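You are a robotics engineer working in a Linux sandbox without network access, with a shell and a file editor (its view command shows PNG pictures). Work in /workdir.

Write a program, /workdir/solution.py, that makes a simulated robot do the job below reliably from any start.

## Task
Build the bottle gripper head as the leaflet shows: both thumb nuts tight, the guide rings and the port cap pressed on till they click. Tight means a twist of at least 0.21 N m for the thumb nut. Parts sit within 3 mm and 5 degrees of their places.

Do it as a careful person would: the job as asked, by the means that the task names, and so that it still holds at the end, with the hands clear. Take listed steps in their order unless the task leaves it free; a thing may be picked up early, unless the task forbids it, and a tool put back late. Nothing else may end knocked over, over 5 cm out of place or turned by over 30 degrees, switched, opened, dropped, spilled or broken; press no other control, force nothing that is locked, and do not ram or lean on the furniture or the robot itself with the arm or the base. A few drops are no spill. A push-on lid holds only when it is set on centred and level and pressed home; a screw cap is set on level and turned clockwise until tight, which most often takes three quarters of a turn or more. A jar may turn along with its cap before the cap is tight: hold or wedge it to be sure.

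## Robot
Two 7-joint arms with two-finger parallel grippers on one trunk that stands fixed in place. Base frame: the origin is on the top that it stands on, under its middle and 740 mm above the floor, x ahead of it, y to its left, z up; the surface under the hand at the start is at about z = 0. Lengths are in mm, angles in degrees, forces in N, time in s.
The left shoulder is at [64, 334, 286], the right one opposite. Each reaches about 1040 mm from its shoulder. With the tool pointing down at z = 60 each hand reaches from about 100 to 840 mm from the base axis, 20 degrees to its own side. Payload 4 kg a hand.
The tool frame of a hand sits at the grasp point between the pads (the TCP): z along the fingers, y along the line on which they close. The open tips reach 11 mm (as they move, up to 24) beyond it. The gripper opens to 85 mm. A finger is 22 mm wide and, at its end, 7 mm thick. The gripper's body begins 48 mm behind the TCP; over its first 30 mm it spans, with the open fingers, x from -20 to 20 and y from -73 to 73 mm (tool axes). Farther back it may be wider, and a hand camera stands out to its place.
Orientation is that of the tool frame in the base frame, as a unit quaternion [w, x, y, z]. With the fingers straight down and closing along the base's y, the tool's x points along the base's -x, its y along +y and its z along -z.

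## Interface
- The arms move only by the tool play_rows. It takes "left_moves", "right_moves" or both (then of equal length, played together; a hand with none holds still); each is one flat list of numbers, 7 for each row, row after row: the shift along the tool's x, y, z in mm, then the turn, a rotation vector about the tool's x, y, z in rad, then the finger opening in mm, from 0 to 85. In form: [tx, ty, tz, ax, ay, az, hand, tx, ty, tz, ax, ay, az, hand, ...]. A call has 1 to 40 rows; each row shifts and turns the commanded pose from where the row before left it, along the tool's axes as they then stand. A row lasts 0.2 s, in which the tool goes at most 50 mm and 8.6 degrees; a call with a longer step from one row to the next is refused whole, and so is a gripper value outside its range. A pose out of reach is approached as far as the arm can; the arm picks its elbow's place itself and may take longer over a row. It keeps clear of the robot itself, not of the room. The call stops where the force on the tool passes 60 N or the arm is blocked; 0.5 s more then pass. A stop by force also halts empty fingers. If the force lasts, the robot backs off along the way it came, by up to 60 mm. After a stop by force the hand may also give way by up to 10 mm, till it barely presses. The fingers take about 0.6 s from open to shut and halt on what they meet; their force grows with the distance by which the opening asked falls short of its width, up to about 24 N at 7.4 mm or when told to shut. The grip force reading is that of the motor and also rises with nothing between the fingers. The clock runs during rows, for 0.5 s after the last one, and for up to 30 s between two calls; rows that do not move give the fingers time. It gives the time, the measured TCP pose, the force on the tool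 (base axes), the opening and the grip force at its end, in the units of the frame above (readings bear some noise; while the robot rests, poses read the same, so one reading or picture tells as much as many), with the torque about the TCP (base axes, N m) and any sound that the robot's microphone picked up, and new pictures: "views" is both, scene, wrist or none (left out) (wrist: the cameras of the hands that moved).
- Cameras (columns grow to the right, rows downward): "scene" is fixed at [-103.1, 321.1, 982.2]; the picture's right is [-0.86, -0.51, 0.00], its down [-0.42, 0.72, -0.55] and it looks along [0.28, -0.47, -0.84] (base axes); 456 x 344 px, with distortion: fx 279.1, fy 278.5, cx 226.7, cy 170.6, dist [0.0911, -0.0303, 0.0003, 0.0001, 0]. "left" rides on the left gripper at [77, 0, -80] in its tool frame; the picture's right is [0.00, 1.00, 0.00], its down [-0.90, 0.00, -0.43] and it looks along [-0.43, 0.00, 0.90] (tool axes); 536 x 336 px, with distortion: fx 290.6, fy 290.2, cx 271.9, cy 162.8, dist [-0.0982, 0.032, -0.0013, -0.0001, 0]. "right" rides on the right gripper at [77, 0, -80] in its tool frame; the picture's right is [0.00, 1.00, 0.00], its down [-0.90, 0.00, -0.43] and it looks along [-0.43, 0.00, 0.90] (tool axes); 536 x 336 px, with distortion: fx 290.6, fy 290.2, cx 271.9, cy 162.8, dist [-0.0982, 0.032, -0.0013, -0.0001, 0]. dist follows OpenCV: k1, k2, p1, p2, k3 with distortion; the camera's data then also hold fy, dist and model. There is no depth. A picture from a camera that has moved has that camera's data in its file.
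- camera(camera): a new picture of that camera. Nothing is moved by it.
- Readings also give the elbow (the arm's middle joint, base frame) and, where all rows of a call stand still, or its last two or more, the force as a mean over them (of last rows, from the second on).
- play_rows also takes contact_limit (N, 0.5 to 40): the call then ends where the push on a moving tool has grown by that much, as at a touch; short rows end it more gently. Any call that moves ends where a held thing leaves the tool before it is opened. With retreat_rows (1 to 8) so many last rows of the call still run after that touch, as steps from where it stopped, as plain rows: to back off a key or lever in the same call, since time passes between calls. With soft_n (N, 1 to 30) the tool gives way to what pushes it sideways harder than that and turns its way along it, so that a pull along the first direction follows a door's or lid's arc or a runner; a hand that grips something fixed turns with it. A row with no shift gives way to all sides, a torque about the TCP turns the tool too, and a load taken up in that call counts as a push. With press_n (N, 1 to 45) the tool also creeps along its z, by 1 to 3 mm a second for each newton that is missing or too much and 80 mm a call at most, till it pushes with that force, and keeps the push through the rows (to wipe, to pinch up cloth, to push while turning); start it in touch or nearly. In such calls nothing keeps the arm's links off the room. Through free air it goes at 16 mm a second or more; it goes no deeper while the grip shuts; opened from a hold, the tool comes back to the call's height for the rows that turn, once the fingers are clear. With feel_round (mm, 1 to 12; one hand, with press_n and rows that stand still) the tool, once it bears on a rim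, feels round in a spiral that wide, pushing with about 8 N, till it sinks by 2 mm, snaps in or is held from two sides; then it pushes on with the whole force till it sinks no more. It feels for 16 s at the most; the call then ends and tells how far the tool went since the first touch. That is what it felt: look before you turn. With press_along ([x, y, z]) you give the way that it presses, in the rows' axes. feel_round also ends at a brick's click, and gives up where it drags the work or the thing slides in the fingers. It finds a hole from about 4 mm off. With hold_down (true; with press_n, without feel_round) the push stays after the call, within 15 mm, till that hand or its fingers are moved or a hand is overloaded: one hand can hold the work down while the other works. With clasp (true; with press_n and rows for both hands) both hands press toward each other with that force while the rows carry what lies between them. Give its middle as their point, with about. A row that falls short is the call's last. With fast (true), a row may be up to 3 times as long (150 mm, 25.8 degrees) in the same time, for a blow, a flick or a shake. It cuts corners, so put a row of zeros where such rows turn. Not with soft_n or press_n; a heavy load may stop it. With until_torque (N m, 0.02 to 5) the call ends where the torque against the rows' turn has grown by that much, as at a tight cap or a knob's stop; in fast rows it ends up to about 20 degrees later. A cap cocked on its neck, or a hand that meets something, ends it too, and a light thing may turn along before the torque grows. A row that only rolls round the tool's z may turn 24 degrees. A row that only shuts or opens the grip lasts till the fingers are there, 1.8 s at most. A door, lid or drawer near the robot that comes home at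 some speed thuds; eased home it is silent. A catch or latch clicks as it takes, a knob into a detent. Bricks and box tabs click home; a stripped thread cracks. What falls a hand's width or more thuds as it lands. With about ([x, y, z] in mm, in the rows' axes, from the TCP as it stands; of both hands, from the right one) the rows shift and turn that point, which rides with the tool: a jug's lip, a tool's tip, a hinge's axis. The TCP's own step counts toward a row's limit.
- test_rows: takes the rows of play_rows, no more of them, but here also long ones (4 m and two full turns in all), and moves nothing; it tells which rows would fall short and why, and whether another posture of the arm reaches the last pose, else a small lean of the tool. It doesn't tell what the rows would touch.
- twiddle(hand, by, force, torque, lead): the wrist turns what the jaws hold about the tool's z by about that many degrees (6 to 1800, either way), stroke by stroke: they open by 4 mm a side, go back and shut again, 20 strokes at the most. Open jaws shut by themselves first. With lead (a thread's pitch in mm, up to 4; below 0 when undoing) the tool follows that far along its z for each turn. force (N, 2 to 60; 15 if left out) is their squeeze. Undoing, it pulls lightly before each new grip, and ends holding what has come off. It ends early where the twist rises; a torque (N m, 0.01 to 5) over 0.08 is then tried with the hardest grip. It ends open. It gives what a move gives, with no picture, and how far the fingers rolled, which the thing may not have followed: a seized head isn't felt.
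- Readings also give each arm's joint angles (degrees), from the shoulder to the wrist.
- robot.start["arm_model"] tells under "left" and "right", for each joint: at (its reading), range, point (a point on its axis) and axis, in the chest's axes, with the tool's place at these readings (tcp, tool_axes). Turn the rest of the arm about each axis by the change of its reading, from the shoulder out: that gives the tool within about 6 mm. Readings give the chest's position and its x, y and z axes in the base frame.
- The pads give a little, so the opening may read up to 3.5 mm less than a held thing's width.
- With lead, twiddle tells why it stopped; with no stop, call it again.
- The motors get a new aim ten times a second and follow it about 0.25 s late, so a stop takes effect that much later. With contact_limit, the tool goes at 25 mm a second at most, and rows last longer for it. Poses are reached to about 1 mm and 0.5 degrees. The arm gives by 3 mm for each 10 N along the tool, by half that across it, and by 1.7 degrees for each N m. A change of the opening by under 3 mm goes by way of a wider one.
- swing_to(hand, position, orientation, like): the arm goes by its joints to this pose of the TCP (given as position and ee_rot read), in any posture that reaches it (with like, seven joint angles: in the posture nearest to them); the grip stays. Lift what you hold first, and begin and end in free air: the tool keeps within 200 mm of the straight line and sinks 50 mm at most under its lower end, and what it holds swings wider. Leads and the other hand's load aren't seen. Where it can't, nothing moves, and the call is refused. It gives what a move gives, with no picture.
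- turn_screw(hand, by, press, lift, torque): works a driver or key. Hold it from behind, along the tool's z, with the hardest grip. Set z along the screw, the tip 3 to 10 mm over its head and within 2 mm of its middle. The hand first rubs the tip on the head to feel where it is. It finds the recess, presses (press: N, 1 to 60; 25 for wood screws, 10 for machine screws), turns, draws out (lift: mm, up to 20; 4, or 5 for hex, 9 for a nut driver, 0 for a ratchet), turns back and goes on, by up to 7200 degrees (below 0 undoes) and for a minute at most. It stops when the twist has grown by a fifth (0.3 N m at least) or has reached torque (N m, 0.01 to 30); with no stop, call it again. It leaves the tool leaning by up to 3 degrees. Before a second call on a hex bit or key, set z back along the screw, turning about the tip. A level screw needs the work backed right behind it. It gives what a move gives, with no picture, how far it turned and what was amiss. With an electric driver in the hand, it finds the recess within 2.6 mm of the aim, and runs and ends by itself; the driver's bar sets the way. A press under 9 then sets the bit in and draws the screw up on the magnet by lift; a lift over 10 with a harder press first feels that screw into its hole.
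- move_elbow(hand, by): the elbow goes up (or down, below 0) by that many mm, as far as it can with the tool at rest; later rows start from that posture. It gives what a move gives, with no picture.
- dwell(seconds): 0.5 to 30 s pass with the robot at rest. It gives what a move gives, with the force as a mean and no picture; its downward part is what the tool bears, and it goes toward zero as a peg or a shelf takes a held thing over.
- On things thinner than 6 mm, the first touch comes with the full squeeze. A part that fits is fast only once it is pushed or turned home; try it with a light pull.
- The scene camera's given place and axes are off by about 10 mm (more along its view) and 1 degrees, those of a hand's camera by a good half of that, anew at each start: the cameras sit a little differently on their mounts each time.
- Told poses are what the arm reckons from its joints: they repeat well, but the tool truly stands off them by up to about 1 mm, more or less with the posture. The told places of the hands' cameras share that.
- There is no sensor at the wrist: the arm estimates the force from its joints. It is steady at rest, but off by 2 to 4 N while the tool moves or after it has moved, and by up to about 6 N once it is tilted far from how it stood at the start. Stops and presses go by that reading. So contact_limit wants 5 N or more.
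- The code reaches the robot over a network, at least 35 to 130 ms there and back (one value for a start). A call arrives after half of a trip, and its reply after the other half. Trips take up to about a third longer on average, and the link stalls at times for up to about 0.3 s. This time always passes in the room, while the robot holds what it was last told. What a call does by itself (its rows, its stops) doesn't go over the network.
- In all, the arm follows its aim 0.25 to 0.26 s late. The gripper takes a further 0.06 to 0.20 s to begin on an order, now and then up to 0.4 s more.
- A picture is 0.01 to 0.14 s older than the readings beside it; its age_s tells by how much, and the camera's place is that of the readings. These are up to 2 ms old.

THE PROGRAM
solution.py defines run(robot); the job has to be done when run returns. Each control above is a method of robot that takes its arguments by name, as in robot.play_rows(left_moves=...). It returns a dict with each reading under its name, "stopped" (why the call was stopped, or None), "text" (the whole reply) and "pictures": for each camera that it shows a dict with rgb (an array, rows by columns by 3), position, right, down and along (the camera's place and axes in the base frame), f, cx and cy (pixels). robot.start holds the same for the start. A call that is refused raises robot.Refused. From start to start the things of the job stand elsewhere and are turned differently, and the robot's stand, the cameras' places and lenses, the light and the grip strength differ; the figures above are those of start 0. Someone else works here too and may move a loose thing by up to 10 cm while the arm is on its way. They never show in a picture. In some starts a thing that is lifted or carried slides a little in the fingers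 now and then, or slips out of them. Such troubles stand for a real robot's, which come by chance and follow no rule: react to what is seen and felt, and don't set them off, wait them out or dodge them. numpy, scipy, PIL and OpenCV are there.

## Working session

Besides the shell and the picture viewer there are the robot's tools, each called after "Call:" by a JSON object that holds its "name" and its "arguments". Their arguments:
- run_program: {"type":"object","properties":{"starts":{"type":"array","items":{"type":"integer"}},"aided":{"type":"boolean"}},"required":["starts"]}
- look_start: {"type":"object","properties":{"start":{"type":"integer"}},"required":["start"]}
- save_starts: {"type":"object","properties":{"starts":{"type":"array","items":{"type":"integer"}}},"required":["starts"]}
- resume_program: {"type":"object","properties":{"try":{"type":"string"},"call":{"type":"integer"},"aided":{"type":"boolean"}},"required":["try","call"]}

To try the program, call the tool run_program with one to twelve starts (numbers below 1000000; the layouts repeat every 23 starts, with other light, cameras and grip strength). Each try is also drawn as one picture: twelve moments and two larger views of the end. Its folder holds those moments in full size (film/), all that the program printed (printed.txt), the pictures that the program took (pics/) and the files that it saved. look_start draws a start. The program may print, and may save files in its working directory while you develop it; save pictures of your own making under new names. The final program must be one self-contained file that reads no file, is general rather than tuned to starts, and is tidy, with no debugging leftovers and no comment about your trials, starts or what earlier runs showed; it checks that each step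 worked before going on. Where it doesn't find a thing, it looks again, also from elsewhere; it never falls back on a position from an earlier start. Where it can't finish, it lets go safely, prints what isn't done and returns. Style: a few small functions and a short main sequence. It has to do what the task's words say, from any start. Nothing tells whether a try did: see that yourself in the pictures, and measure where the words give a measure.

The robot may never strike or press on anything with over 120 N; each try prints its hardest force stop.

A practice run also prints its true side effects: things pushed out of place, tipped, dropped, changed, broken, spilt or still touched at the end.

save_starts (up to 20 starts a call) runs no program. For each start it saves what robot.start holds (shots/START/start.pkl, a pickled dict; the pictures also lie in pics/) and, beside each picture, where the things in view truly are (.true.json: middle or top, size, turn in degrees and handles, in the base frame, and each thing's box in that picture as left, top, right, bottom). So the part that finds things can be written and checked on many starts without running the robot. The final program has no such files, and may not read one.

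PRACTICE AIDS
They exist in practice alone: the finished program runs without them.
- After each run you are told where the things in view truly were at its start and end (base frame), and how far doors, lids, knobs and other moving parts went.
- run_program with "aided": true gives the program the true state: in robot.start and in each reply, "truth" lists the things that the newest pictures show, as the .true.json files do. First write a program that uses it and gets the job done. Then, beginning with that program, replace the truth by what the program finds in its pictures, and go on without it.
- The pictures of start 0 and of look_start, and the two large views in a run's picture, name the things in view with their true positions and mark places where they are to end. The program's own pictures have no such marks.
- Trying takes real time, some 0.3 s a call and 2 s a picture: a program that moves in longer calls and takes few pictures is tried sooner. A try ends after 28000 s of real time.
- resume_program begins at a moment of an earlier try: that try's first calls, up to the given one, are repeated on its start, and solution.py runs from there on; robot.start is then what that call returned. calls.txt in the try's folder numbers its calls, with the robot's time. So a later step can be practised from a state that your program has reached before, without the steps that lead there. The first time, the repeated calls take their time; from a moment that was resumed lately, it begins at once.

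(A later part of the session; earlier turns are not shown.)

```bash
cd /workdir; sed -n '38,200p' runs/018_start3/log.txt | cut -c1-330 | head -150
```

```text
  57.3 MOUNT (buffer ring, [ 0  0 45])
  57.3    plan -> (<buffer ring [179.9 264.2   0. ] [0. 0. 0.]>, right, <buffer ring [ 3.8  0.  25.6] [180.  -7. 180.]>, None) cpu 1.0
  57.3 PICK (<buffer ring [179.9 264.2   0. ] [0. 0. 0.]>, right, <buffer ring [ 3.8  0.  25.6] [180.  -7. 180.]>)
  57.3    route -> ([ 24.6 400.4 469.4 180.3 -44.7  -0.5], [ 24.6 430.  469.4 180.3 -44.7  -0.5], [ 75.4 430.  190.  114.6   7.    0. ], [ 75.4 620.7  95.9 114.6   7.    0. ], [ 75.4 620.7  95.9 114.6   7.    0. ]) cpu 0.0
  83.1    #37 r play_ 22  [183.6 266.2  91.6] [-170.4    6.6    0.5] w 85.2 F [-1.1 -3.1  0.8] Tz -0.07 j3 -32  
  83.1 TROUBLE in pick the right arm fell short of its way
  83.1    plan -> (<buffer ring [179.9 264.2   0. ] [0. 0. 0.]>, right, <buffer ring [ 3.8  0.  25.6] [180.  -7. 180.]>, None) cpu 1.0
  83.1 PICK (<buffer ring [179.9 264.2   0. ] [0. 0. 0.]>, right, <buffer ring [ 3.8  0.  25.6] [180.  -7. 180.]>)
  83.1    route -> ([ 75.3 625.1  91.6 114.3   6.6   0.5], [ 75.3 560.  190.  114.3   0.    0.5], [ 76.2 560.  190.   43.8   0.    0. ], [ 76.2 578.9  95.9  43.8   7.    0. ], [ 76.2 578.9  95.9  43.8   7.    0. ]) cpu 0.0
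  87.7    #38 r play_ 15  [180.3 264.6  96.6] [119.7   7.1  -0.1] w 85.2 F [ 0.4 -2.6  0.5] Tz -0.02 j3 -16  
  87.7    picture v017 #39 pick
  87.7    look -> (<buffer ring [179.1 264.7   0. ] [0. 0. 0.]>, <buffer ring [178.4 396.9   0. ] [0. 0. 0.]>) cpu 0.1
  87.7    confirm -> <buffer ring [179.1 264.7   0. ] [0. 0. 0.]> cpu 0.1
  89.9    #40 r play_ 3  [180.5 264.1  96.5] [119.7   7.2  -0.1] w 49.2 F [-0.3 -0.7  1. ] Tz -0.01 j3 -16  
  92.1    #41 r play_ 1 {'contact_limit': 10} [178.9 265.1  60.1] [120.3   7.1  -0. ] w 49.2 F [-0.3 -1.6  0.1] Tz -0.07 j3 -17  
  94.0    #42 r play_ 1 {'contact_limit': 8} [178.7 265.1  26.5] [120.3   7.1  -0. ] w 49.2 F [-0.5  0.2  0.6] Tz -0.12 j3 -16  
  95.5    #43 r play_ 3  [178.9 265.   26.3] [119.7   7.   -0. ] w 39.6 F [ 0.3 -0.1  0. ] Tz -0.02 j3 -16  
  96.7    #44 r play_ 3  [178.5 265.5  96. ] [120.2   7.    0. ] w 39.6 F [-0.6 -1.1 -0.6] Tz -0.22 j3 -16  
  96.7 INSERT (right, [ 0  0 45])
  96.7    route -> ([ 76.3 579.6  96.   44.    7.    0. ], [ 76.3 430.  190.   44.    0.    0. ], [ 41.4 430.  190.   78.3   0.   -0. ], [ 41.4 298.2 147.8  78.3   7.   -0. ], [ 41.4 298.2 147.8  78.3   7.   -0. ]) cpu 0.0
 100.3    #45 r play_ 15  [264.8 -99.1 149.6] [119.4   7.   -0.3] w 39.6 F [ 0.6 -1.9 -1. ] Tz -0.08 j3 -18  
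 100.3    picture v018 #46 insert
 100.3    fit in check_grip <buffer ring [265.1 -99.4 123.3] [-0.4 -0.3  0.1]> moved [-0.  -0.5  0.3] [0.4 0.5 0. ] share 0.90
 100.3    fit in measure_head <thing [ 265.2 -100.     0. ] [-90.   0.   0.]> moved [-0.1 -0.3  0. ] [0. 0. 0.] share 0.81
 101.3    #47 r play_ 1  [ 264.  -100.   121.8] [119.8   7.    0.6] w 39.6 F [-1.1 -0.9  1. ] Tz -0.12 j3 -18  
 102.0    #48 r play_ 1  [264.7 -99.5  97.9] [120.    6.8  -0.2] w 39.6 F [ 0.  -1.2  1.7] Tz -0.13 j3 -18  
 102.8    #49 r play_ 1  [264.7 -99.4  96.4] [119.5   6.7  -0.2] w 39.6 F [ 0.5 -1.7  0.4] Tz -0.06 j3 -18  
 105.4    #50 r play_ 8 {'contact_limit': 8} [265.3 -99.9  70.8] [119.6   7.2  -0.2] w 39.6 F [ 0.7 -2.   1.6] Tz -0.07 j3 -17 STOP 
 106.8    #51 r play_ 3  [ 265.3 -100.    70.7] [120.2   7.3  -0.2] w 49.6 F [ 1.9 -2.5  0.5] Tz -0.07 j3 -17  
 108.0    #52 r play_ 3  [264.6 -99.9 141. ] [120.    7.2  -0.2] w 49.6 F [-0.4  0.2 -1.8] Tz -0.2 j3 -20  
 108.0 MOUNT (buffer ring, [-82.5   0.   45. ])
 108.0    plan -> (<buffer ring [322.9 -39.3   0. ] [0. 0. 0.]>, right, <buffer ring [ 3.8  0.  25.6] [180.  -7. 180.]>, None) cpu 0.7
 108.0 PICK (<buffer ring [322.9 -39.3   0. ] [0. 0. 0.]>, right, <buffer ring [ 3.8  0.  25.6] [180.  -7. 180.]>)
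 108.0    route -> ([ 41.3 296.7 141.   78.7   7.2  -0.2], [ 41.3 296.7 190.   78.7   0.   -0.2], [ 44.1 417.7 190.  135.9   0.    0. ], [ 44.1 417.7  95.9 135.9   7.    0. ], [ 44.1 417.7  95.9 135.9   7.    0. ]) cpu 0.0
 112.0    #53 r play_ 13  [323.  -39.2  95.2] [-180.     7.2   -0.2] w 85.2 F [ 0.1 -1.6  0.9] Tz -0.1 j3 -27  
 112.0    picture v019 #54 pick
 112.0    look -> (<buffer ring [323.2 -38.6   0. ] [0. 0. 0.]>) cpu 0.1
 112.0    confirm -> <buffer ring [323.2 -38.6   0. ] [0. 0. 0.]> cpu 0.1
 113.8    #55 r play_ 3  [322.8 -39.6  95.5] [179.9   7.2  -0.2] w 49.2 F [ 0.4 -1.7  0.4] Tz -0.07 j3 -27  
 115.8    #56 r play_ 1 {'contact_limit': 10} [322.4 -38.8  61.4] [-180.     7.2   -0.2] w 49.2 F [ 0.2 -0.5 -0.6] Tz -0.02 j3 -25  
 117.8    #57 r play_ 1 {'contact_limit': 8} [322.8 -38.3  25.2] [179.9   6.8   0.1] w 49.2 F [ 1.8 -0.6  0.9] Tz 0.01 j3 -22  
 119.2    #58 r play_ 3  [322.9 -38.7  25.3] [179.9   6.9   0.4] w 38.4 F [ 0.9 -1.1 -0.6] Tz -0.06 j3 -22  
 120.4    #59 r play_ 3  [322.3 -39.1  96.4] [179.9   7.    0. ] w 38.4 F [ 0.8 -1.  -1.1] Tz -0.07 j3 -27  
 120.4 INSERT (right, [-82.5   0.   45. ])
 120.4    route -> ([ 44.1 417.9  96.4 135.8   7.    0. ], [ 44.1 417.9 190.  135.8   7.    0. ], [ 58.2 409.2 190.  191.7   6.9   0.4], [ 58.2 409.2 146.8 191.7   6.9   0.4], [ 58.2 409.2 146.8 191.7   6.9   0.4]) cpu 0.0
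 123.6    #60 r play_ 13  [264.9 -16.7 146.6] [-110.     7.1    0.8] w 38.4 F [-0.4 -0.6 -0.4] Tz -0.06 j3 -45  
 123.6    picture v020 #61 insert
 123.6    fit in check_grip <buffer ring [265.3 -16.6 121.3] [70.2  0.2 -0.4]> moved [0.7 0.4 1. ] [-0.1  0.5 -0. ] share 0.92
 123.6    fit in measure_head <thing [ 264.9 -100.     0. ] [-90.   0.   0.]> moved [-0.5  0.2  0. ] [ 0.  0. -0.] share 0.74
 124.5    #62 r play_ 1  [264.5 -17.7 121. ] [-110.     6.5    0.2] w 38.4 F [ 1.2 -0.4 -0.4] Tz -0.05 j3 -44  
 125.3    #63 r play_ 1  [265.  -16.6  95.9] [-110.5    7.1    0.1] w 38.4 F [ 0.6 -1.4 -2.4] Tz -0.1 j3 -41  
 126.1    #64 r play_ 1  [264.3 -17.5  95.9] [-110.     6.9    0.1] w 38.4 F [ 1.1 -0.7 -0.1] Tz -0.12 j3 -42  
 128.7    #65 r play_ 8 {'contact_limit': 8} [265.1 -17.1  70.3] [-110.     6.6    0.6] w 38.4 F [ 1.5 -3.5  1. ] Tz -0.19 j3 -39 STOP 
 130.1    #66 r play_ 3  [265.1 -17.1  70.3] [-110.     6.6    0.6] w 48.0 F [ 1.3 -3.   0.9] Tz -0.21 j3 -39  
 131.3    #67 r play_ 3  [265.  -17.  141.4] [-110.     6.4    0.7] w 48.0 F [ 0.3 -1.3 -0.1] Tz -0.14 j3 -44  
 131.3 MOUNT (buffer ring, [82.5  0.  45. ])
 131.3    plan -> (<buffer ring [178.4 396.9   0. ] [0. 0. 0.]>, right, <buffer ring [ 6.7  0.  26.6] [180. -22. 180.]>, None) cpu 0.3
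 131.3 PICK (<buffer ring [178.4 396.9   0. ] [0. 0. 0.]>, right, <buffer ring [ 6.7  0.  26.6] [180. -22. 180.]>)
 131.3    route -> ([ 58.4 407.  141.4 191.6   6.4   0.7], [ 58.4 560.  190.  191.6   0.    0.7], [ 71.6 560.  190.   78.4   0.    0. ], [ 71.6 703.   97.1  78.4  22.    0. ], [ 71.6 703.   97.1  78.4  22.    0. ]) cpu 0.2
 138.0    #68 r play_ 24  [183.9 394.5  94.8] [149.6  21.7   0.8] w 85.2 F [-0.8 -1.9 -0.1] Tz -0.28 j3 -23  
 138.0    picture v021 #69 pick
 138.0    look -> (<buffer ring [178.8 398.    0. ] [0. 0. 0.]>) cpu 0.1
 138.0    confirm -> <buffer ring [178.8 398.    0. ] [0. 0. 0.]> cpu 0.1
 140.5    #70 r play_ 3  [182.8 395.2  93.5] [149.6  21.7   0.8] w 49.2 F [-0.2 -1.6  0.8] Tz -0.33 j3 -23  
 142.4    #71 r play_ 1 {'contact_limit': 10} [182.6 396.   62.3] [150.1  22.3  -0.4] w 49.2 F [-2.1 -0.6  2.4] Tz -0.27 j3 -25  
 144.4    #72 r play_ 1 {'contact_limit': 8} [181.2 395.6  27.1] [150.   22.3   0.2] w 49.2 F [ 0.5 -0.7  2.5] Tz -0.14 j3 -25  
 145.8    #73 r play_ 3  [181.4 395.7  27.6] [149.8  22.3   0.2] w 39.6 F [ 1.1 -0.6  1.6] Tz -0.09 j3 -25  
 147.0    #74 r play_ 3  [181.  395.7  96.3] [149.9  21.7   0.1] w 39.6 F [ 1.  -0.9 -0.1] Tz -0.15 j3 -24  
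 147.0 INSERT (right, [82.5  0.  45. ])
 147.0    route -> ([ 71.8 704.1  96.3  78.1  21.7   0.1], [ 71.8 560.  250.   78.1   0.    0.1], [ 43.7 560.  250.  196.1   0.    0.2], [ 43.7 366.6 149.1 196.1  22.3   0.2], [ 43.7 366.6 149.1 196.1  22.3   0.2]) cpu 0.1
 153.1    #75 r play_ 26  [ 268.4 -178.7  148.4] [-120.1   22.    -0.1] w 39.6 F [-1.1  1.  -0.2] Tz 0.1 j3 -40  
 153.1    picture v022 #76 insert
 153.1    fit in check_grip <buffer ring [ 266.7 -181.6  120.8] [90.  -0.3  0. ]> moved [ 1.  -0.3  0. ] [0.2 0.3 0. ] share 0.97
 153.1    fit in measure_head <thing [265.1 -99.5   0. ] [-90.   0.   0.]> moved [-0.1  0.2  0. ] [0.  0.  0.1] share 0.79
 154.2    #77 r play_ 1  [ 266.3 -179.1  123.9] [-120.2   22.1    0.5] w 39.6 F [-0.4 -0.2  1.7] Tz 0.02 j3 -38  
 155.0    #78 r play_ 1  [ 266.7 -178.5   97.2] [-120.    22.7   -0.1] w 39.6 F [-1.2 -0.5 -1. ] Tz 0.03 j3 -36  
 155.8    #79 r play_ 1  [ 267.7 -179.1   98.7] [-120.2   22.     0.4] w 39.6 F [0.6 0.2 0.2] Tz -0.17 j3 -36  
 158.3    #80 r play_ 8 {'contact_limit': 8} [ 266.5 -179.1   72.7] [-120.    22.6   -0.1] w 39.6 F [ 0.1 -0.8 -0.5] Tz -0.09 j3 -34 STOP 
 159.7    #81 r play_ 3  [ 266.8 -178.8   72.8] [-120.    22.6   -0.1] w 50.0 F [ 0.7 -0.8 -0.2] Tz -0.16 j3 -34  
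 161.1    #82 r play_ 3  [ 267.2 -178.8  142.8] [-120.1   22.4    0. ] w 50.0 F [ 0.9 -2.  -1.1] Tz -0.2 j3 -38  
 161.1 MOUNT (gripper bell, [ 0  0 53])
 161.1    plan -> (<gripper bell [ 64.  115.4   0. ] [0. 0. 0.]>, right, <gripper bell [ 0.   0.  64.5] [180.   0. 180.]>, None) cpu 1.1
 161.1 PICK (<gripper bell [ 64.  115.4   0. ] [0. 0. 0.]>, right, <gripper bell [ 0.   0.  64.5] [180.   0. 180.]>)
 161.1    route -> ([ 43.6 367.5 142.8 196.3  22.4   0. ], [ 43.6 367.5 190.  196.3  22.4   0. ], [ 89.5 445.4 190.  150.5   0.    0. ], [ 89.5 445.4 134.5 150.5  -0.    0. ], [ 89.5 445.4 134.5 150.5  -0.    0. ]) cpu 0.0
 165.5    #83 r play_ 13  [ 63.8 115.2 133. ] [-120.     0.1   -0.1] w 85.2 F [-0.3 -2.5 -0.8] Tz -0.08 j3 -38  
 165.5    picture v023 #84 pick
 165.5    look -> () cpu 0.1
 165.5 TROUBLE in confirm a gripper bell is no longer where it was seen
 165.5 TROUBLE in pick a gripper bell is no longer where it was seen
 165.5    plan -> (<gripper bell [209.  156.4   0. ] [0. 0. 0.]>, right, <gripper bell [ 8.8  0.  65.1] [180.  -7. 180.]>, None) cpu 0.7
 165.5 PICK (<gripper bell [209.  156.4   0. ] [0. 0. 0.]>, right, <gripper bell [ 8.8  0.  65.1] [180.  -7. 180.]>)
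 165.5    route -> ([ 89.4 445.5 133.  150.6   0.1  -0.1], [ 89.4 445.5 190.  150.6   0.1  -0.1], [ 73.4 545.5 190.  186.6   7.    0. ], [ 73.4 545.5 135.7 186.6   7.    0. ], [ 73.4 545.5 135.7 186.6   7.    0. ]) cpu 0.0
 168.9    #85 r play_ 9  [209.  155.9 136. ] [-100.1    7.1    0.3] w 85.2 F [ 0.6 -0.1 -0.8] Tz -0.07 j3 -41  
 168.9    picture v024 #86 pick
 168.9    look -> (<gripper bell [209.4 158.6   0. ] [0. 0. 0.]>) cpu 0.1
 168.9    confirm -> <gripper bell [209.4 158.6   0. ] [0. 0. 0.]> cpu 0.1
 170.7    #87 r play_ 3  [209.2 155.9 136.4] [-100.3    7.     0.3] w 54.0 F [ 0.6 -0.7 -0.3] Tz -0.15 j3 -41  
 172.8    #88 r play_ 1 {'contact_limit': 10} [208.7 157.4 100.5] [-100.1    6.9   -0.1] w 54.0 F [ 0.2 -0.5  1.2] Tz -0.12 j3 -40  
 174.7    #89 r play_ 1 {'contact_limit': 8} [209.7 158.   66.2] [-99.6   7.   -0.1] w 54.0 F [-0.7 -0.6 -0.6] Tz 0.0 j3 -38  
 176.3    #90 r play_ 3  [209.6 158.1  66.5] [-99.6   6.8  -0.1] w 44.0 F [-0.3 -0.6 -0.8] Tz -0.03 j3 -38  
 177.6    #91 r play_ 3  [209.5 158.1 136. ] [-100.1    7.2   -0.2] w 44.0 F [ 0.4 -1.2 -3.1] Tz -0.12 j3 -41  
 177.6 INSERT (right, [ 0  0 53])
 177.6    route -> ([ 73.4 549.1 136.  186.6   7.2  -0.2], [ 73.4 549.1 190.  186.6   7.2  -0.2], [ 46.4 343.4 190.  164.1   6.8  -0.1], [ 46.4 343.4 188.  164.1   6.8  -0.1], [ 46.4 343.4 188.  164.1   6.8  -0.1]) cpu 0.0
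 180.2    #92 r play_ 10  [263.9 -99.9 187.7] [-149.7    6.6    0.1] w 44.0 F [ 0.1 -0.9 -2.2] Tz -0.1 j3 -38  
 180.2    picture v025 #93 insert
 180.2    fit in check_grip <gripper bell [264.7 -99.6 121.2] [-50.1  -0.2   0.2]> moved [-0.6 -1.1  1.4] [-0.7  0.3 -0. ] share 0.60
 180.2    fit in measure_head <thing [265.3 -99.4   0. ] [-90.   0.   0.]> moved [ 0.3 -0.2  0. ] [ 0.   0.  -0.1] share 0.79
 181.2    #94 r play_ 1  [ 264.6 -100.1  162.8] [-149.7    6.9    0. ] w 44.0 F [-1.  -3.2 -1.3] Tz -0.1 j3 -36  
 182.0    #95 r play_ 1  [264.6 -99.5 136.7] [-149.3    6.8   -0.2] w 44.0 F [ 1.1 -0.9 -0.9] Tz -0.17 j3 -35  
 182.8    #96 r play_ 1  [264.7 -99.9 137.8] [-149.8    6.9   -0.3] w 44.0 F [ 0.4 -0.9 -1.9] Tz -0.21 j3 -35  
 184.8    #97 r play_ 6 {'contact_limit': 8} [265.1 -99.8 119.7] [-149.8    6.8   -0. ] w 44.0 F [ 0.6 -2.   0.4] Tz -0.13 j3 -33 STOP 
 186.4    #98 r play_ 3  [ 264.9 -100.5  119.6] [-149.8    6.8   -0. ] w 54.5 F [-0.4 -1.8  0.6] Tz -0.15 j3 -33  
 187.7    #99 r play_ 3  [264.7 -99.9 189.8] [-149.8    6.8    0.2] w 54.5 F [ 0.6 -2.  -1.1] Tz -0.16 j3 -37  
 187.7 MOUNT (gripper bell, [-82.5   0.   53. ])
 187.7    plan -> (<gripper bell [171.6 -55.1   0. ] [0. 0. 0.]>, right, <gripper bell [ 0.   0.  64.5] [180.   0. 180.]>, None) cpu 0.5
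 187.7 PICK (<gripper bell [171.6 -55.1   0. ] [0. 0. 0.]>, right, <gripper bell [ 0.   0.  64.5] [180.   0. 180.]>)
 187.7    route -> ([ 46.6 343.4 189.8 163.6   6.8   0.2], [ 46.6 343.4 190.  163.6   6.8   0.2], [ 67.9 296.7 190.  102.1  -0.    0. ], [ 67.9 296.7 134.5 102.1  -0.    0. ], [ 67.9 296.7 134.5 102.1  -0.    0. ]) cpu 0.0
 191.1    #100 r play_ 9  [171.2 -55.7 134.1] [170.1   0.1   0. ] w 85.2 F [ 0.7 -2.1 -0.9] Tz -0.07 j3 -30  
 191.1    picture v026 #101 pick
 191.1    look -> () cpu 0.1
 191.1 TROUBLE in confirm a gripper bell is no longer where it was seen
 191.1 TROUBLE in pick a gripper bell is no longer where it was seen
 191.1    plan -> None cpu 0.0
 191.1    plan -> None cpu 0.0
 191.1    plan -> None cpu 0.0
 191.1    plan -> None cpu 0.0
 191.1    plan -> None cpu 0.0
 191.1 TROUBLE in mount a gripper bell could not be fitted
 191.1    route -> ([ 67.8 296.2 134.1 102.3   0.1   0. ], [ 67.8 296.2 190.  102.3   0.    0. ], [-90. 360. 400. 180.   0.   0.], [-90. 360. 400. 180.  -0.   0.], [-90. 360. 400. 180.  -0.   0.]) cpu 0.0
 197.6    #102 r play_ 25  [  61.7 -690.2  398.8] [90.2  0.   0.2] w 85.2 F [-0.6 -0.3 -1.4] Tz 0.04 j3 40  
```

```bash
cd /workdir; grep -n -B3 -A1 "TROUBLE" runs/018_start1/log.txt | cut -c1-420 | head -60
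```

```text
90- 127.5 PICK (<buffer ring [310.6 569.9   0. ] [0. 0. 0.]>, left, <buffer ring [ 3.8  0.  25.6] [180.  -7. 180.]>)
91- 127.5    route -> ([ 68.8 460.8 139.1  41.6   6.6  -0.2], [ 68.8 460.8 190.   41.6   0.   -0.2], [-90. 360. 400. 180.  -0.   0.], [-90. 360. 400. 180.  -0.   0.], [-90. 360. 400. 180.  -0.   0.]) cpu 0.0
92- 134.9    #67 r play_ 32  [  64.5 -689.1  401.9] [90.4  0.2  0.3] w 49.1 F [-1.2  2.5 -1. ] Tz -0.02 j3 28  
93: 134.9 TROUBLE in pick the right arm fell short of its way
94- 134.9    plan -> (<buffer ring [310.6 569.9   0. ] [0. 0. 0.]>, left, <buffer ring [ 3.8  0.  25.6] [180.  -7. 180.]>, None) cpu 0.3
--
126- 168.9    #86 l play_ 16  [265.4 420.  137.1] [-150.1   14.1   -0.1] w 85.0 F [-0.5 -0.2  0. ] Tz -0.21 j3 24  
127- 168.9    picture v023 #87 pick
128- 168.9    look -> (<gripper bell [131.1 506.1   0. ] [0. 0. 0.]>) cpu 0.1
129: 168.9 TROUBLE in confirm a gripper bell is no longer where it was seen
130: 168.9 TROUBLE in pick a gripper bell is no longer where it was seen
131- 168.9    plan -> (<gripper bell [131.1 506.1   0. ] [0. 0. 0.]>, left, <gripper bell [15.7  0.  64.6] [180. -14. 180.]>, None) cpu 0.5
--
134- 171.8    #88 l play_ 8  [131.3 506.  137.1] [-130.2   14.    -0.1] w 85.0 F [-1.   0.2  0. ] Tz -0.21 j3 43  
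135- 171.8    picture v024 #89 pick
136- 171.8    look -> (<gripper bell [175.5 398.    0. ] [0. 0. 0.]>) cpu 0.1
137: 171.8 TROUBLE in confirm a gripper bell is no longer where it was seen
138: 171.8 TROUBLE in pick a gripper bell is no longer where it was seen
139- 171.8    plan -> (<gripper bell [175.5 398.    0. ] [0. 0. 0.]>, right, <gripper bell [21.9  0.  63.4] [180. -22. 180.]>, None) cpu 2.7
--
144- 185.3    #91 r play_ 32  [177.8 396.  136.2] [149.8  21.9   0.1] w 85.0 F [0.2 2.5 0.8] Tz -0.02 j3 -39  
145- 185.3    picture v025 #92 pick
146- 185.3    look -> () cpu 0.2
147: 185.3 TROUBLE in confirm a gripper bell is no longer where it was seen
148: 185.3 TROUBLE in pick a gripper bell is no longer where it was seen
149- 185.3    plan -> None cpu 0.0
150- 185.3    plan -> None cpu 0.0
151- 185.3    plan -> None cpu 0.0
152: 185.3 TROUBLE in mount a gripper bell could not be fitted
153- 185.3    route -> ([ 71.9 702.7 136.2  77.8  21.9   0.1], [ 71.9 430.  190.   77.8   0.    0.1], [-90. 430. 400. 180.   0.   0.], [-90. 360. 400. 180.  -0.   0.], [-90. 360. 400. 180.  -0.   0.]) cpu 0.1
```

```bash
cd /workdir && wc -l dev/p*.py && cat dev/p0_head.py dev/p1_shapes.py
```

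```text
   43 dev/p0_head.py
  153 dev/p1_shapes.py
  152 dev/p2_vision.py
   59 dev/p3_find.py
  101 dev/p4_detect.py
  127 dev/p5_arm.py
   78 dev/p6_scene.py
  337 dev/p7_job.py
   47 dev/plib.py
   16 dev/probe1.py
   30 dev/probe2.py
   18 dev/probe3.py
 1161 total
"""Builds the bottle gripper head: buffer rings, bells, clamp plate, thumb nuts, liners, guide rings, port cap.

The hand cameras survey the table. Each part is then looked at from close by, gripped, and put on the manifold,
which is measured again before every fitting. Lengths are in mm and angles in degrees.
"""
import copy
import itertools

import cv2
import numpy as np
from scipy.optimize import least_squares
from scipy.spatial.transform import Rotation

UP = np.array([0.0, 0.0, 1.0])
RANDOM = np.random.default_rng(0)


class Trouble(Exception):
    """A step did not go as it should."""


def unit(v):
    return v / (np.linalg.norm(v, axis=-1, keepdims=True) + 1e-9)


def turn(axes, *angles):
    """Rotation matrices for (arrays of) angles about the named axes."""
    angles = np.stack(np.broadcast_arrays(*angles), -1)
    matrices = Rotation.from_euler(axes, angles.reshape(-1, len(axes)), degrees=True).as_matrix()
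    return matrices.reshape(*angles.shape[:-1], 3, 3)


def angle_between(R, Q):
    return np.degrees(Rotation.from_matrix(np.swapaxes(R, -1, -2) @ Q).magnitude())


def wrap(angle):
    return (angle + 180.0) % 360.0 - 180.0


def circle(radius, z=0.0, count=24):
    a = np.linspace(0, 2 * np.pi, count, endpoint=False)
    return np.c_[radius * np.cos(a), radius * np.sin(a), np.full(count, z)]


# ---------------------------------------------------------------- shapes

class Shape:
    """Solids of revolution about z (profile, x, y), boxes (low, high) and edge lines, in a thing's own frame."""

    def __init__(self, lathes=(), boxes=(), lines=()):
        self.lathes = [(np.array(profile, float), x, y) for profile, x, y in lathes]
        self.boxes = [np.array(box, float) for box in boxes]
        self.drums = [(x, y, r0, z0, r1, z1) for profile, x, y in self.lathes
                      for (r0, z0), (r1, z1) in zip(profile, profile[1:]) if z1 > z0]
        self.hulls = [np.array(list(itertools.product(*box.T))) for box in self.boxes]
        self.lines = [np.array(line, float) for line in lines]
        self.lines += [corners[[i, i + bit]] for corners in self.hulls
                       for i in range(8) for bit in (1, 2, 4) if not i & bit]
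        self.hulls += [np.vstack([circle(r0, z0), circle(r1, z1)]) + [x, y, 0] for x, y, r0, z0, r1, z1 in self.drums]

    def plus(self, other, at):
        """This shape with another one set into it."""
        lathes = [(profile + [0, at[2]], x + at[0], y + at[1]) for profile, x, y in other.lathes]
        return Shape(self.lathes + lathes, self.boxes + [box + at for box in other.boxes])

    def contains(self, points):
        """Where two solids overlap, one is a hole in the other."""
        inside = np.zeros(points.shape[:-1], bool)
        for low, high in self.boxes:
            inside ^= np.all((points > low + 0.1) & (points < high - 0.1), -1)
        for profile, x, y in self.lathes:
            r, z = np.hypot(points[..., 0] - x, points[..., 1] - y), points[..., 2]
            near = r < profile[:, 0].max()
            r, z = r[near], z[near]
            for (r0, z0), (r1, z1) in zip(profile, np.roll(profile, 1, 0)):
                if z0 != z1:
                    inside[near] ^= ((z0 > z) != (z1 > z)) & (r < r0 + (z - z0) * (r1 - r0) / (z1 - z0) - 0.15)
        return inside

    def distance(self, points):
        """Distance to the shape with its hollows filled; a lower bound from 80 mm on."""
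        corners, points = np.vstack(self.hulls), np.moveaxis(points, -1, 0).copy()
        distance = np.max([np.maximum(c.min() - v, v - c.max()) for c, v in zip(corners.T, points)], 0)
        near = x, y, z = points[:, distance < 80]
        gaps = [np.maximum(low[:, None] - near, near - high[:, None]) for low, high in self.boxes]
        gaps += [np.array([np.hypot(x - x0, y - y0) - max(r0, r1), np.maximum(z0 - z, z - z1)])
                 for x0, y0, r0, z0, r1, z1 in self.drums]
        distance[distance < 80] = np.min([np.linalg.norm(np.maximum(g, 0), axis=0) + np.minimum(g.max(0), 0) for g in gaps], 0)
        return distance

    def edges(self, eye):
        """Points on the edges and outlines that show from `eye`, and the edges' directions there."""
        points, along, lines = [], [], list(self.lines)
        for profile, x, y in self.lathes:
            for r, z in profile[profile[:, 0] > 0]:
                rim = circle(r, z, int(10 + 1.2 * r))
                points.append(rim + [x, y, 0])
                along.append(np.cross(UP, rim) / r)
        for x, y, r0, z0, r1, z1 in self.drums:
            away = np.hypot(eye[0] - x, eye[1] - y)
            if abs(r0 - r1) < 1.5 and r0 < away:
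                for a in np.arctan2(eye[1] - y, eye[0] - x) + np.array([1, -1]) * np.arccos(r0 / away):
                    lines.append(np.array([[x + r * np.cos(a), y + r * np.sin(a), z] for r, z in ((r0, z0), (r1, z1))]))
        for a, b in lines:
            count = int(np.clip(np.linalg.norm(b - a) / 4, 2, 30))
            points.append(np.linspace(a, b, 2 * count + 1)[1::2])
            along.append(np.tile(unit(b - a), (count, 1)))
        points, along = np.vstack(points), np.vstack(along)
        steps = np.r_[1:10:1.0, 10:60:2.5, 60:150:6.0][:, None, None]
        free = ~self.contains(points + steps * unit(eye - points)).any(0)
        return points[free], along[free]


class Thing:
    """A shape at a pose. `kind` is set for the parts."""

    def __init__(self, shape, p, R=np.eye(3), kind=None):
        self.shape, self.p, self.R, self.kind = shape, np.array(p, float), R, kind

    def world(self, points):
        return np.asarray(points, float) @ self.R.T + self.p

    def local(self, points):
        return (points - self.p) @ self.R

    def distance(self, points):
        return self.shape.distance(self.local(points))

    def hulls(self):
        return [self.world(hull) for hull in self.shape.hulls]

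    def at(self, p, R):
        return Thing(self.shape, p, R, self.kind)

    def within(self, frame):
        return self.at(frame.local(self.p), frame.R.T @ self.R)

    def out_of(self, frame):
        return self.at(frame.world(self.p), frame.R @ self.R)


class Kind:
    """A sort of part. It is gripped across `width` with the finger tips `grip` above its foot. On the manifold it
    goes to `places`, meets its counterpart at the height `entry` and sits at `seat`; the fingers bring it to within
    `short` of that."""

    def __init__(self, name, colour, shape, width, grip, places, entry, seat, short=0.0, clicks=False):
        self.name, self.colour, self.shape, self.width, self.grip = name, colour, shape, width, grip
        self.seats = [np.array([x, y, seat]) for x, y in places]
        self.entry, self.short, self.clicks = entry, short, clicks
        self.radius, _, self.height = np.vstack(shape.hulls).max(0)
        if shape.boxes:
            self.spins, self.skin = np.array([0, 180]), np.mgrid[-165:166:22, -29:30:29, 0:7:6].reshape(3, -1).T
        else:
            self.spins = np.arange(0, 360, 10)
            self.skin = np.vstack([circle(self.radius, z, 10) for z in (0, self.height / 2, self.height)])

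    def at(self, p, R=np.eye(3)):
        return Thing(self.shape, p, R, self)


def post(radius, low, high, x=0.0, y=0.0):
    return [(0, low), (radius, low), (radius, high), (0, high)], x, y


def lathe(*profile):
    return Shape([(profile, 0, 0)])


NIPPLES, STUDS, PORT = [(0, 0), (-82.5, 0), (82.5, 0)], [(-147, 0), (147, 0)], (0, -62)
RING = Kind('buffer ring', 'red', lathe((6.5, 0), (19.6, 0), (19.6, 8), (6.5, 8)), 39, 1.5, NIPPLES, 66.5, 45)
BELL = Kind('gripper bell', 'black',
            lathe((6.5, 0), (27.5, 0), (27.5, 6), (22.2, 6), (22.2, 70), (19.5, 70), (19.5, 18), (6.5, 18)),
            44, 42, NIPPLES, 66.5, 53)
PLATE = Kind('clamp plate', 'blue',
             Shape([post(23, 0.1, 5.9, *at) for at in NIPPLES] + [post(4.5, 0.1, 5.9, *at) for at in STUDS],
                   [[(-165, -29, 0), (165, 29, 6)]]), 58, -1, [(0, 0)], 123, 59.5, short=11)
NUT = Kind('thumb nut', 'amber', lathe((4, 0), (9.5, 0), (9.5, 13), (14, 13), (14, 28), (4, 28)),
           28, 14, STUDS, 77.3, 65.5, short=8)
LINER = Kind('rubber liner', 'amber', lathe((15, 0), (18.2, 0), (18.2, 51), (15, 51)),
             37, 37, NIPPLES, 123, 71.5, short=18)
GUIDE = Kind('guide ring', 'white', lathe((22.3, 0), (27.2, 0), (27.2, 20), (23.3, 20), (15.7, 12), (15.7, 9), (22.3, 9)),
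             54, 7, NIPPLES, 123, 115, clicks=True)
CAP = Kind('port cap', 'green', lathe((0, 0), (11, 0), (11, 24), (0, 24)), 22, 10, [PORT], 46, 34, clicks=True)
ROUND_KINDS = RING, BELL, NUT, LINER, GUIDE, CAP

MANIFOLD = Shape(
    [post(6, 45, 66.5, *at) for at in NIPPLES] + [post(6, 34, 46, *PORT)]
    + [([(0, 45), (9, 45), (9, 59.5), (3.8, 59.5), (3.8, 77.3), (0, 77.3)], *at) for at in STUDS],
    [[(-166.8, -30, 21), (166.8, 30, 45)], [(-15.3, -77, 20), (15.3, -30, 34)]]
    + [[(x - 11.7, y, 0), (x + 11.7, y + 22, 4)] for x in (-125, 125) for y in (-54, 32)])
LEAFLET_FACE = Shape(lines=[[(-210, 0, 1), (210, 0, 1)]] + [[(x, 0, 1), (x, 150, 260)] for x in (-210, 210)])
LEAFLET = Shape(boxes=[[(-212, 0.577 * z - 2, z), (212, 195, z + 18)] for z in range(0, 270, 18)])
CAMERA_MAST = Shape([post(50, 0, 60), post(30, 60, 80), post(20, 102, 118, -80)]
                    + [post(25, z, z + 45, 17 - z / 4) for z in range(100, 800, 45)], [[(-120, -30, 80), (70, 30, 102)]])
```

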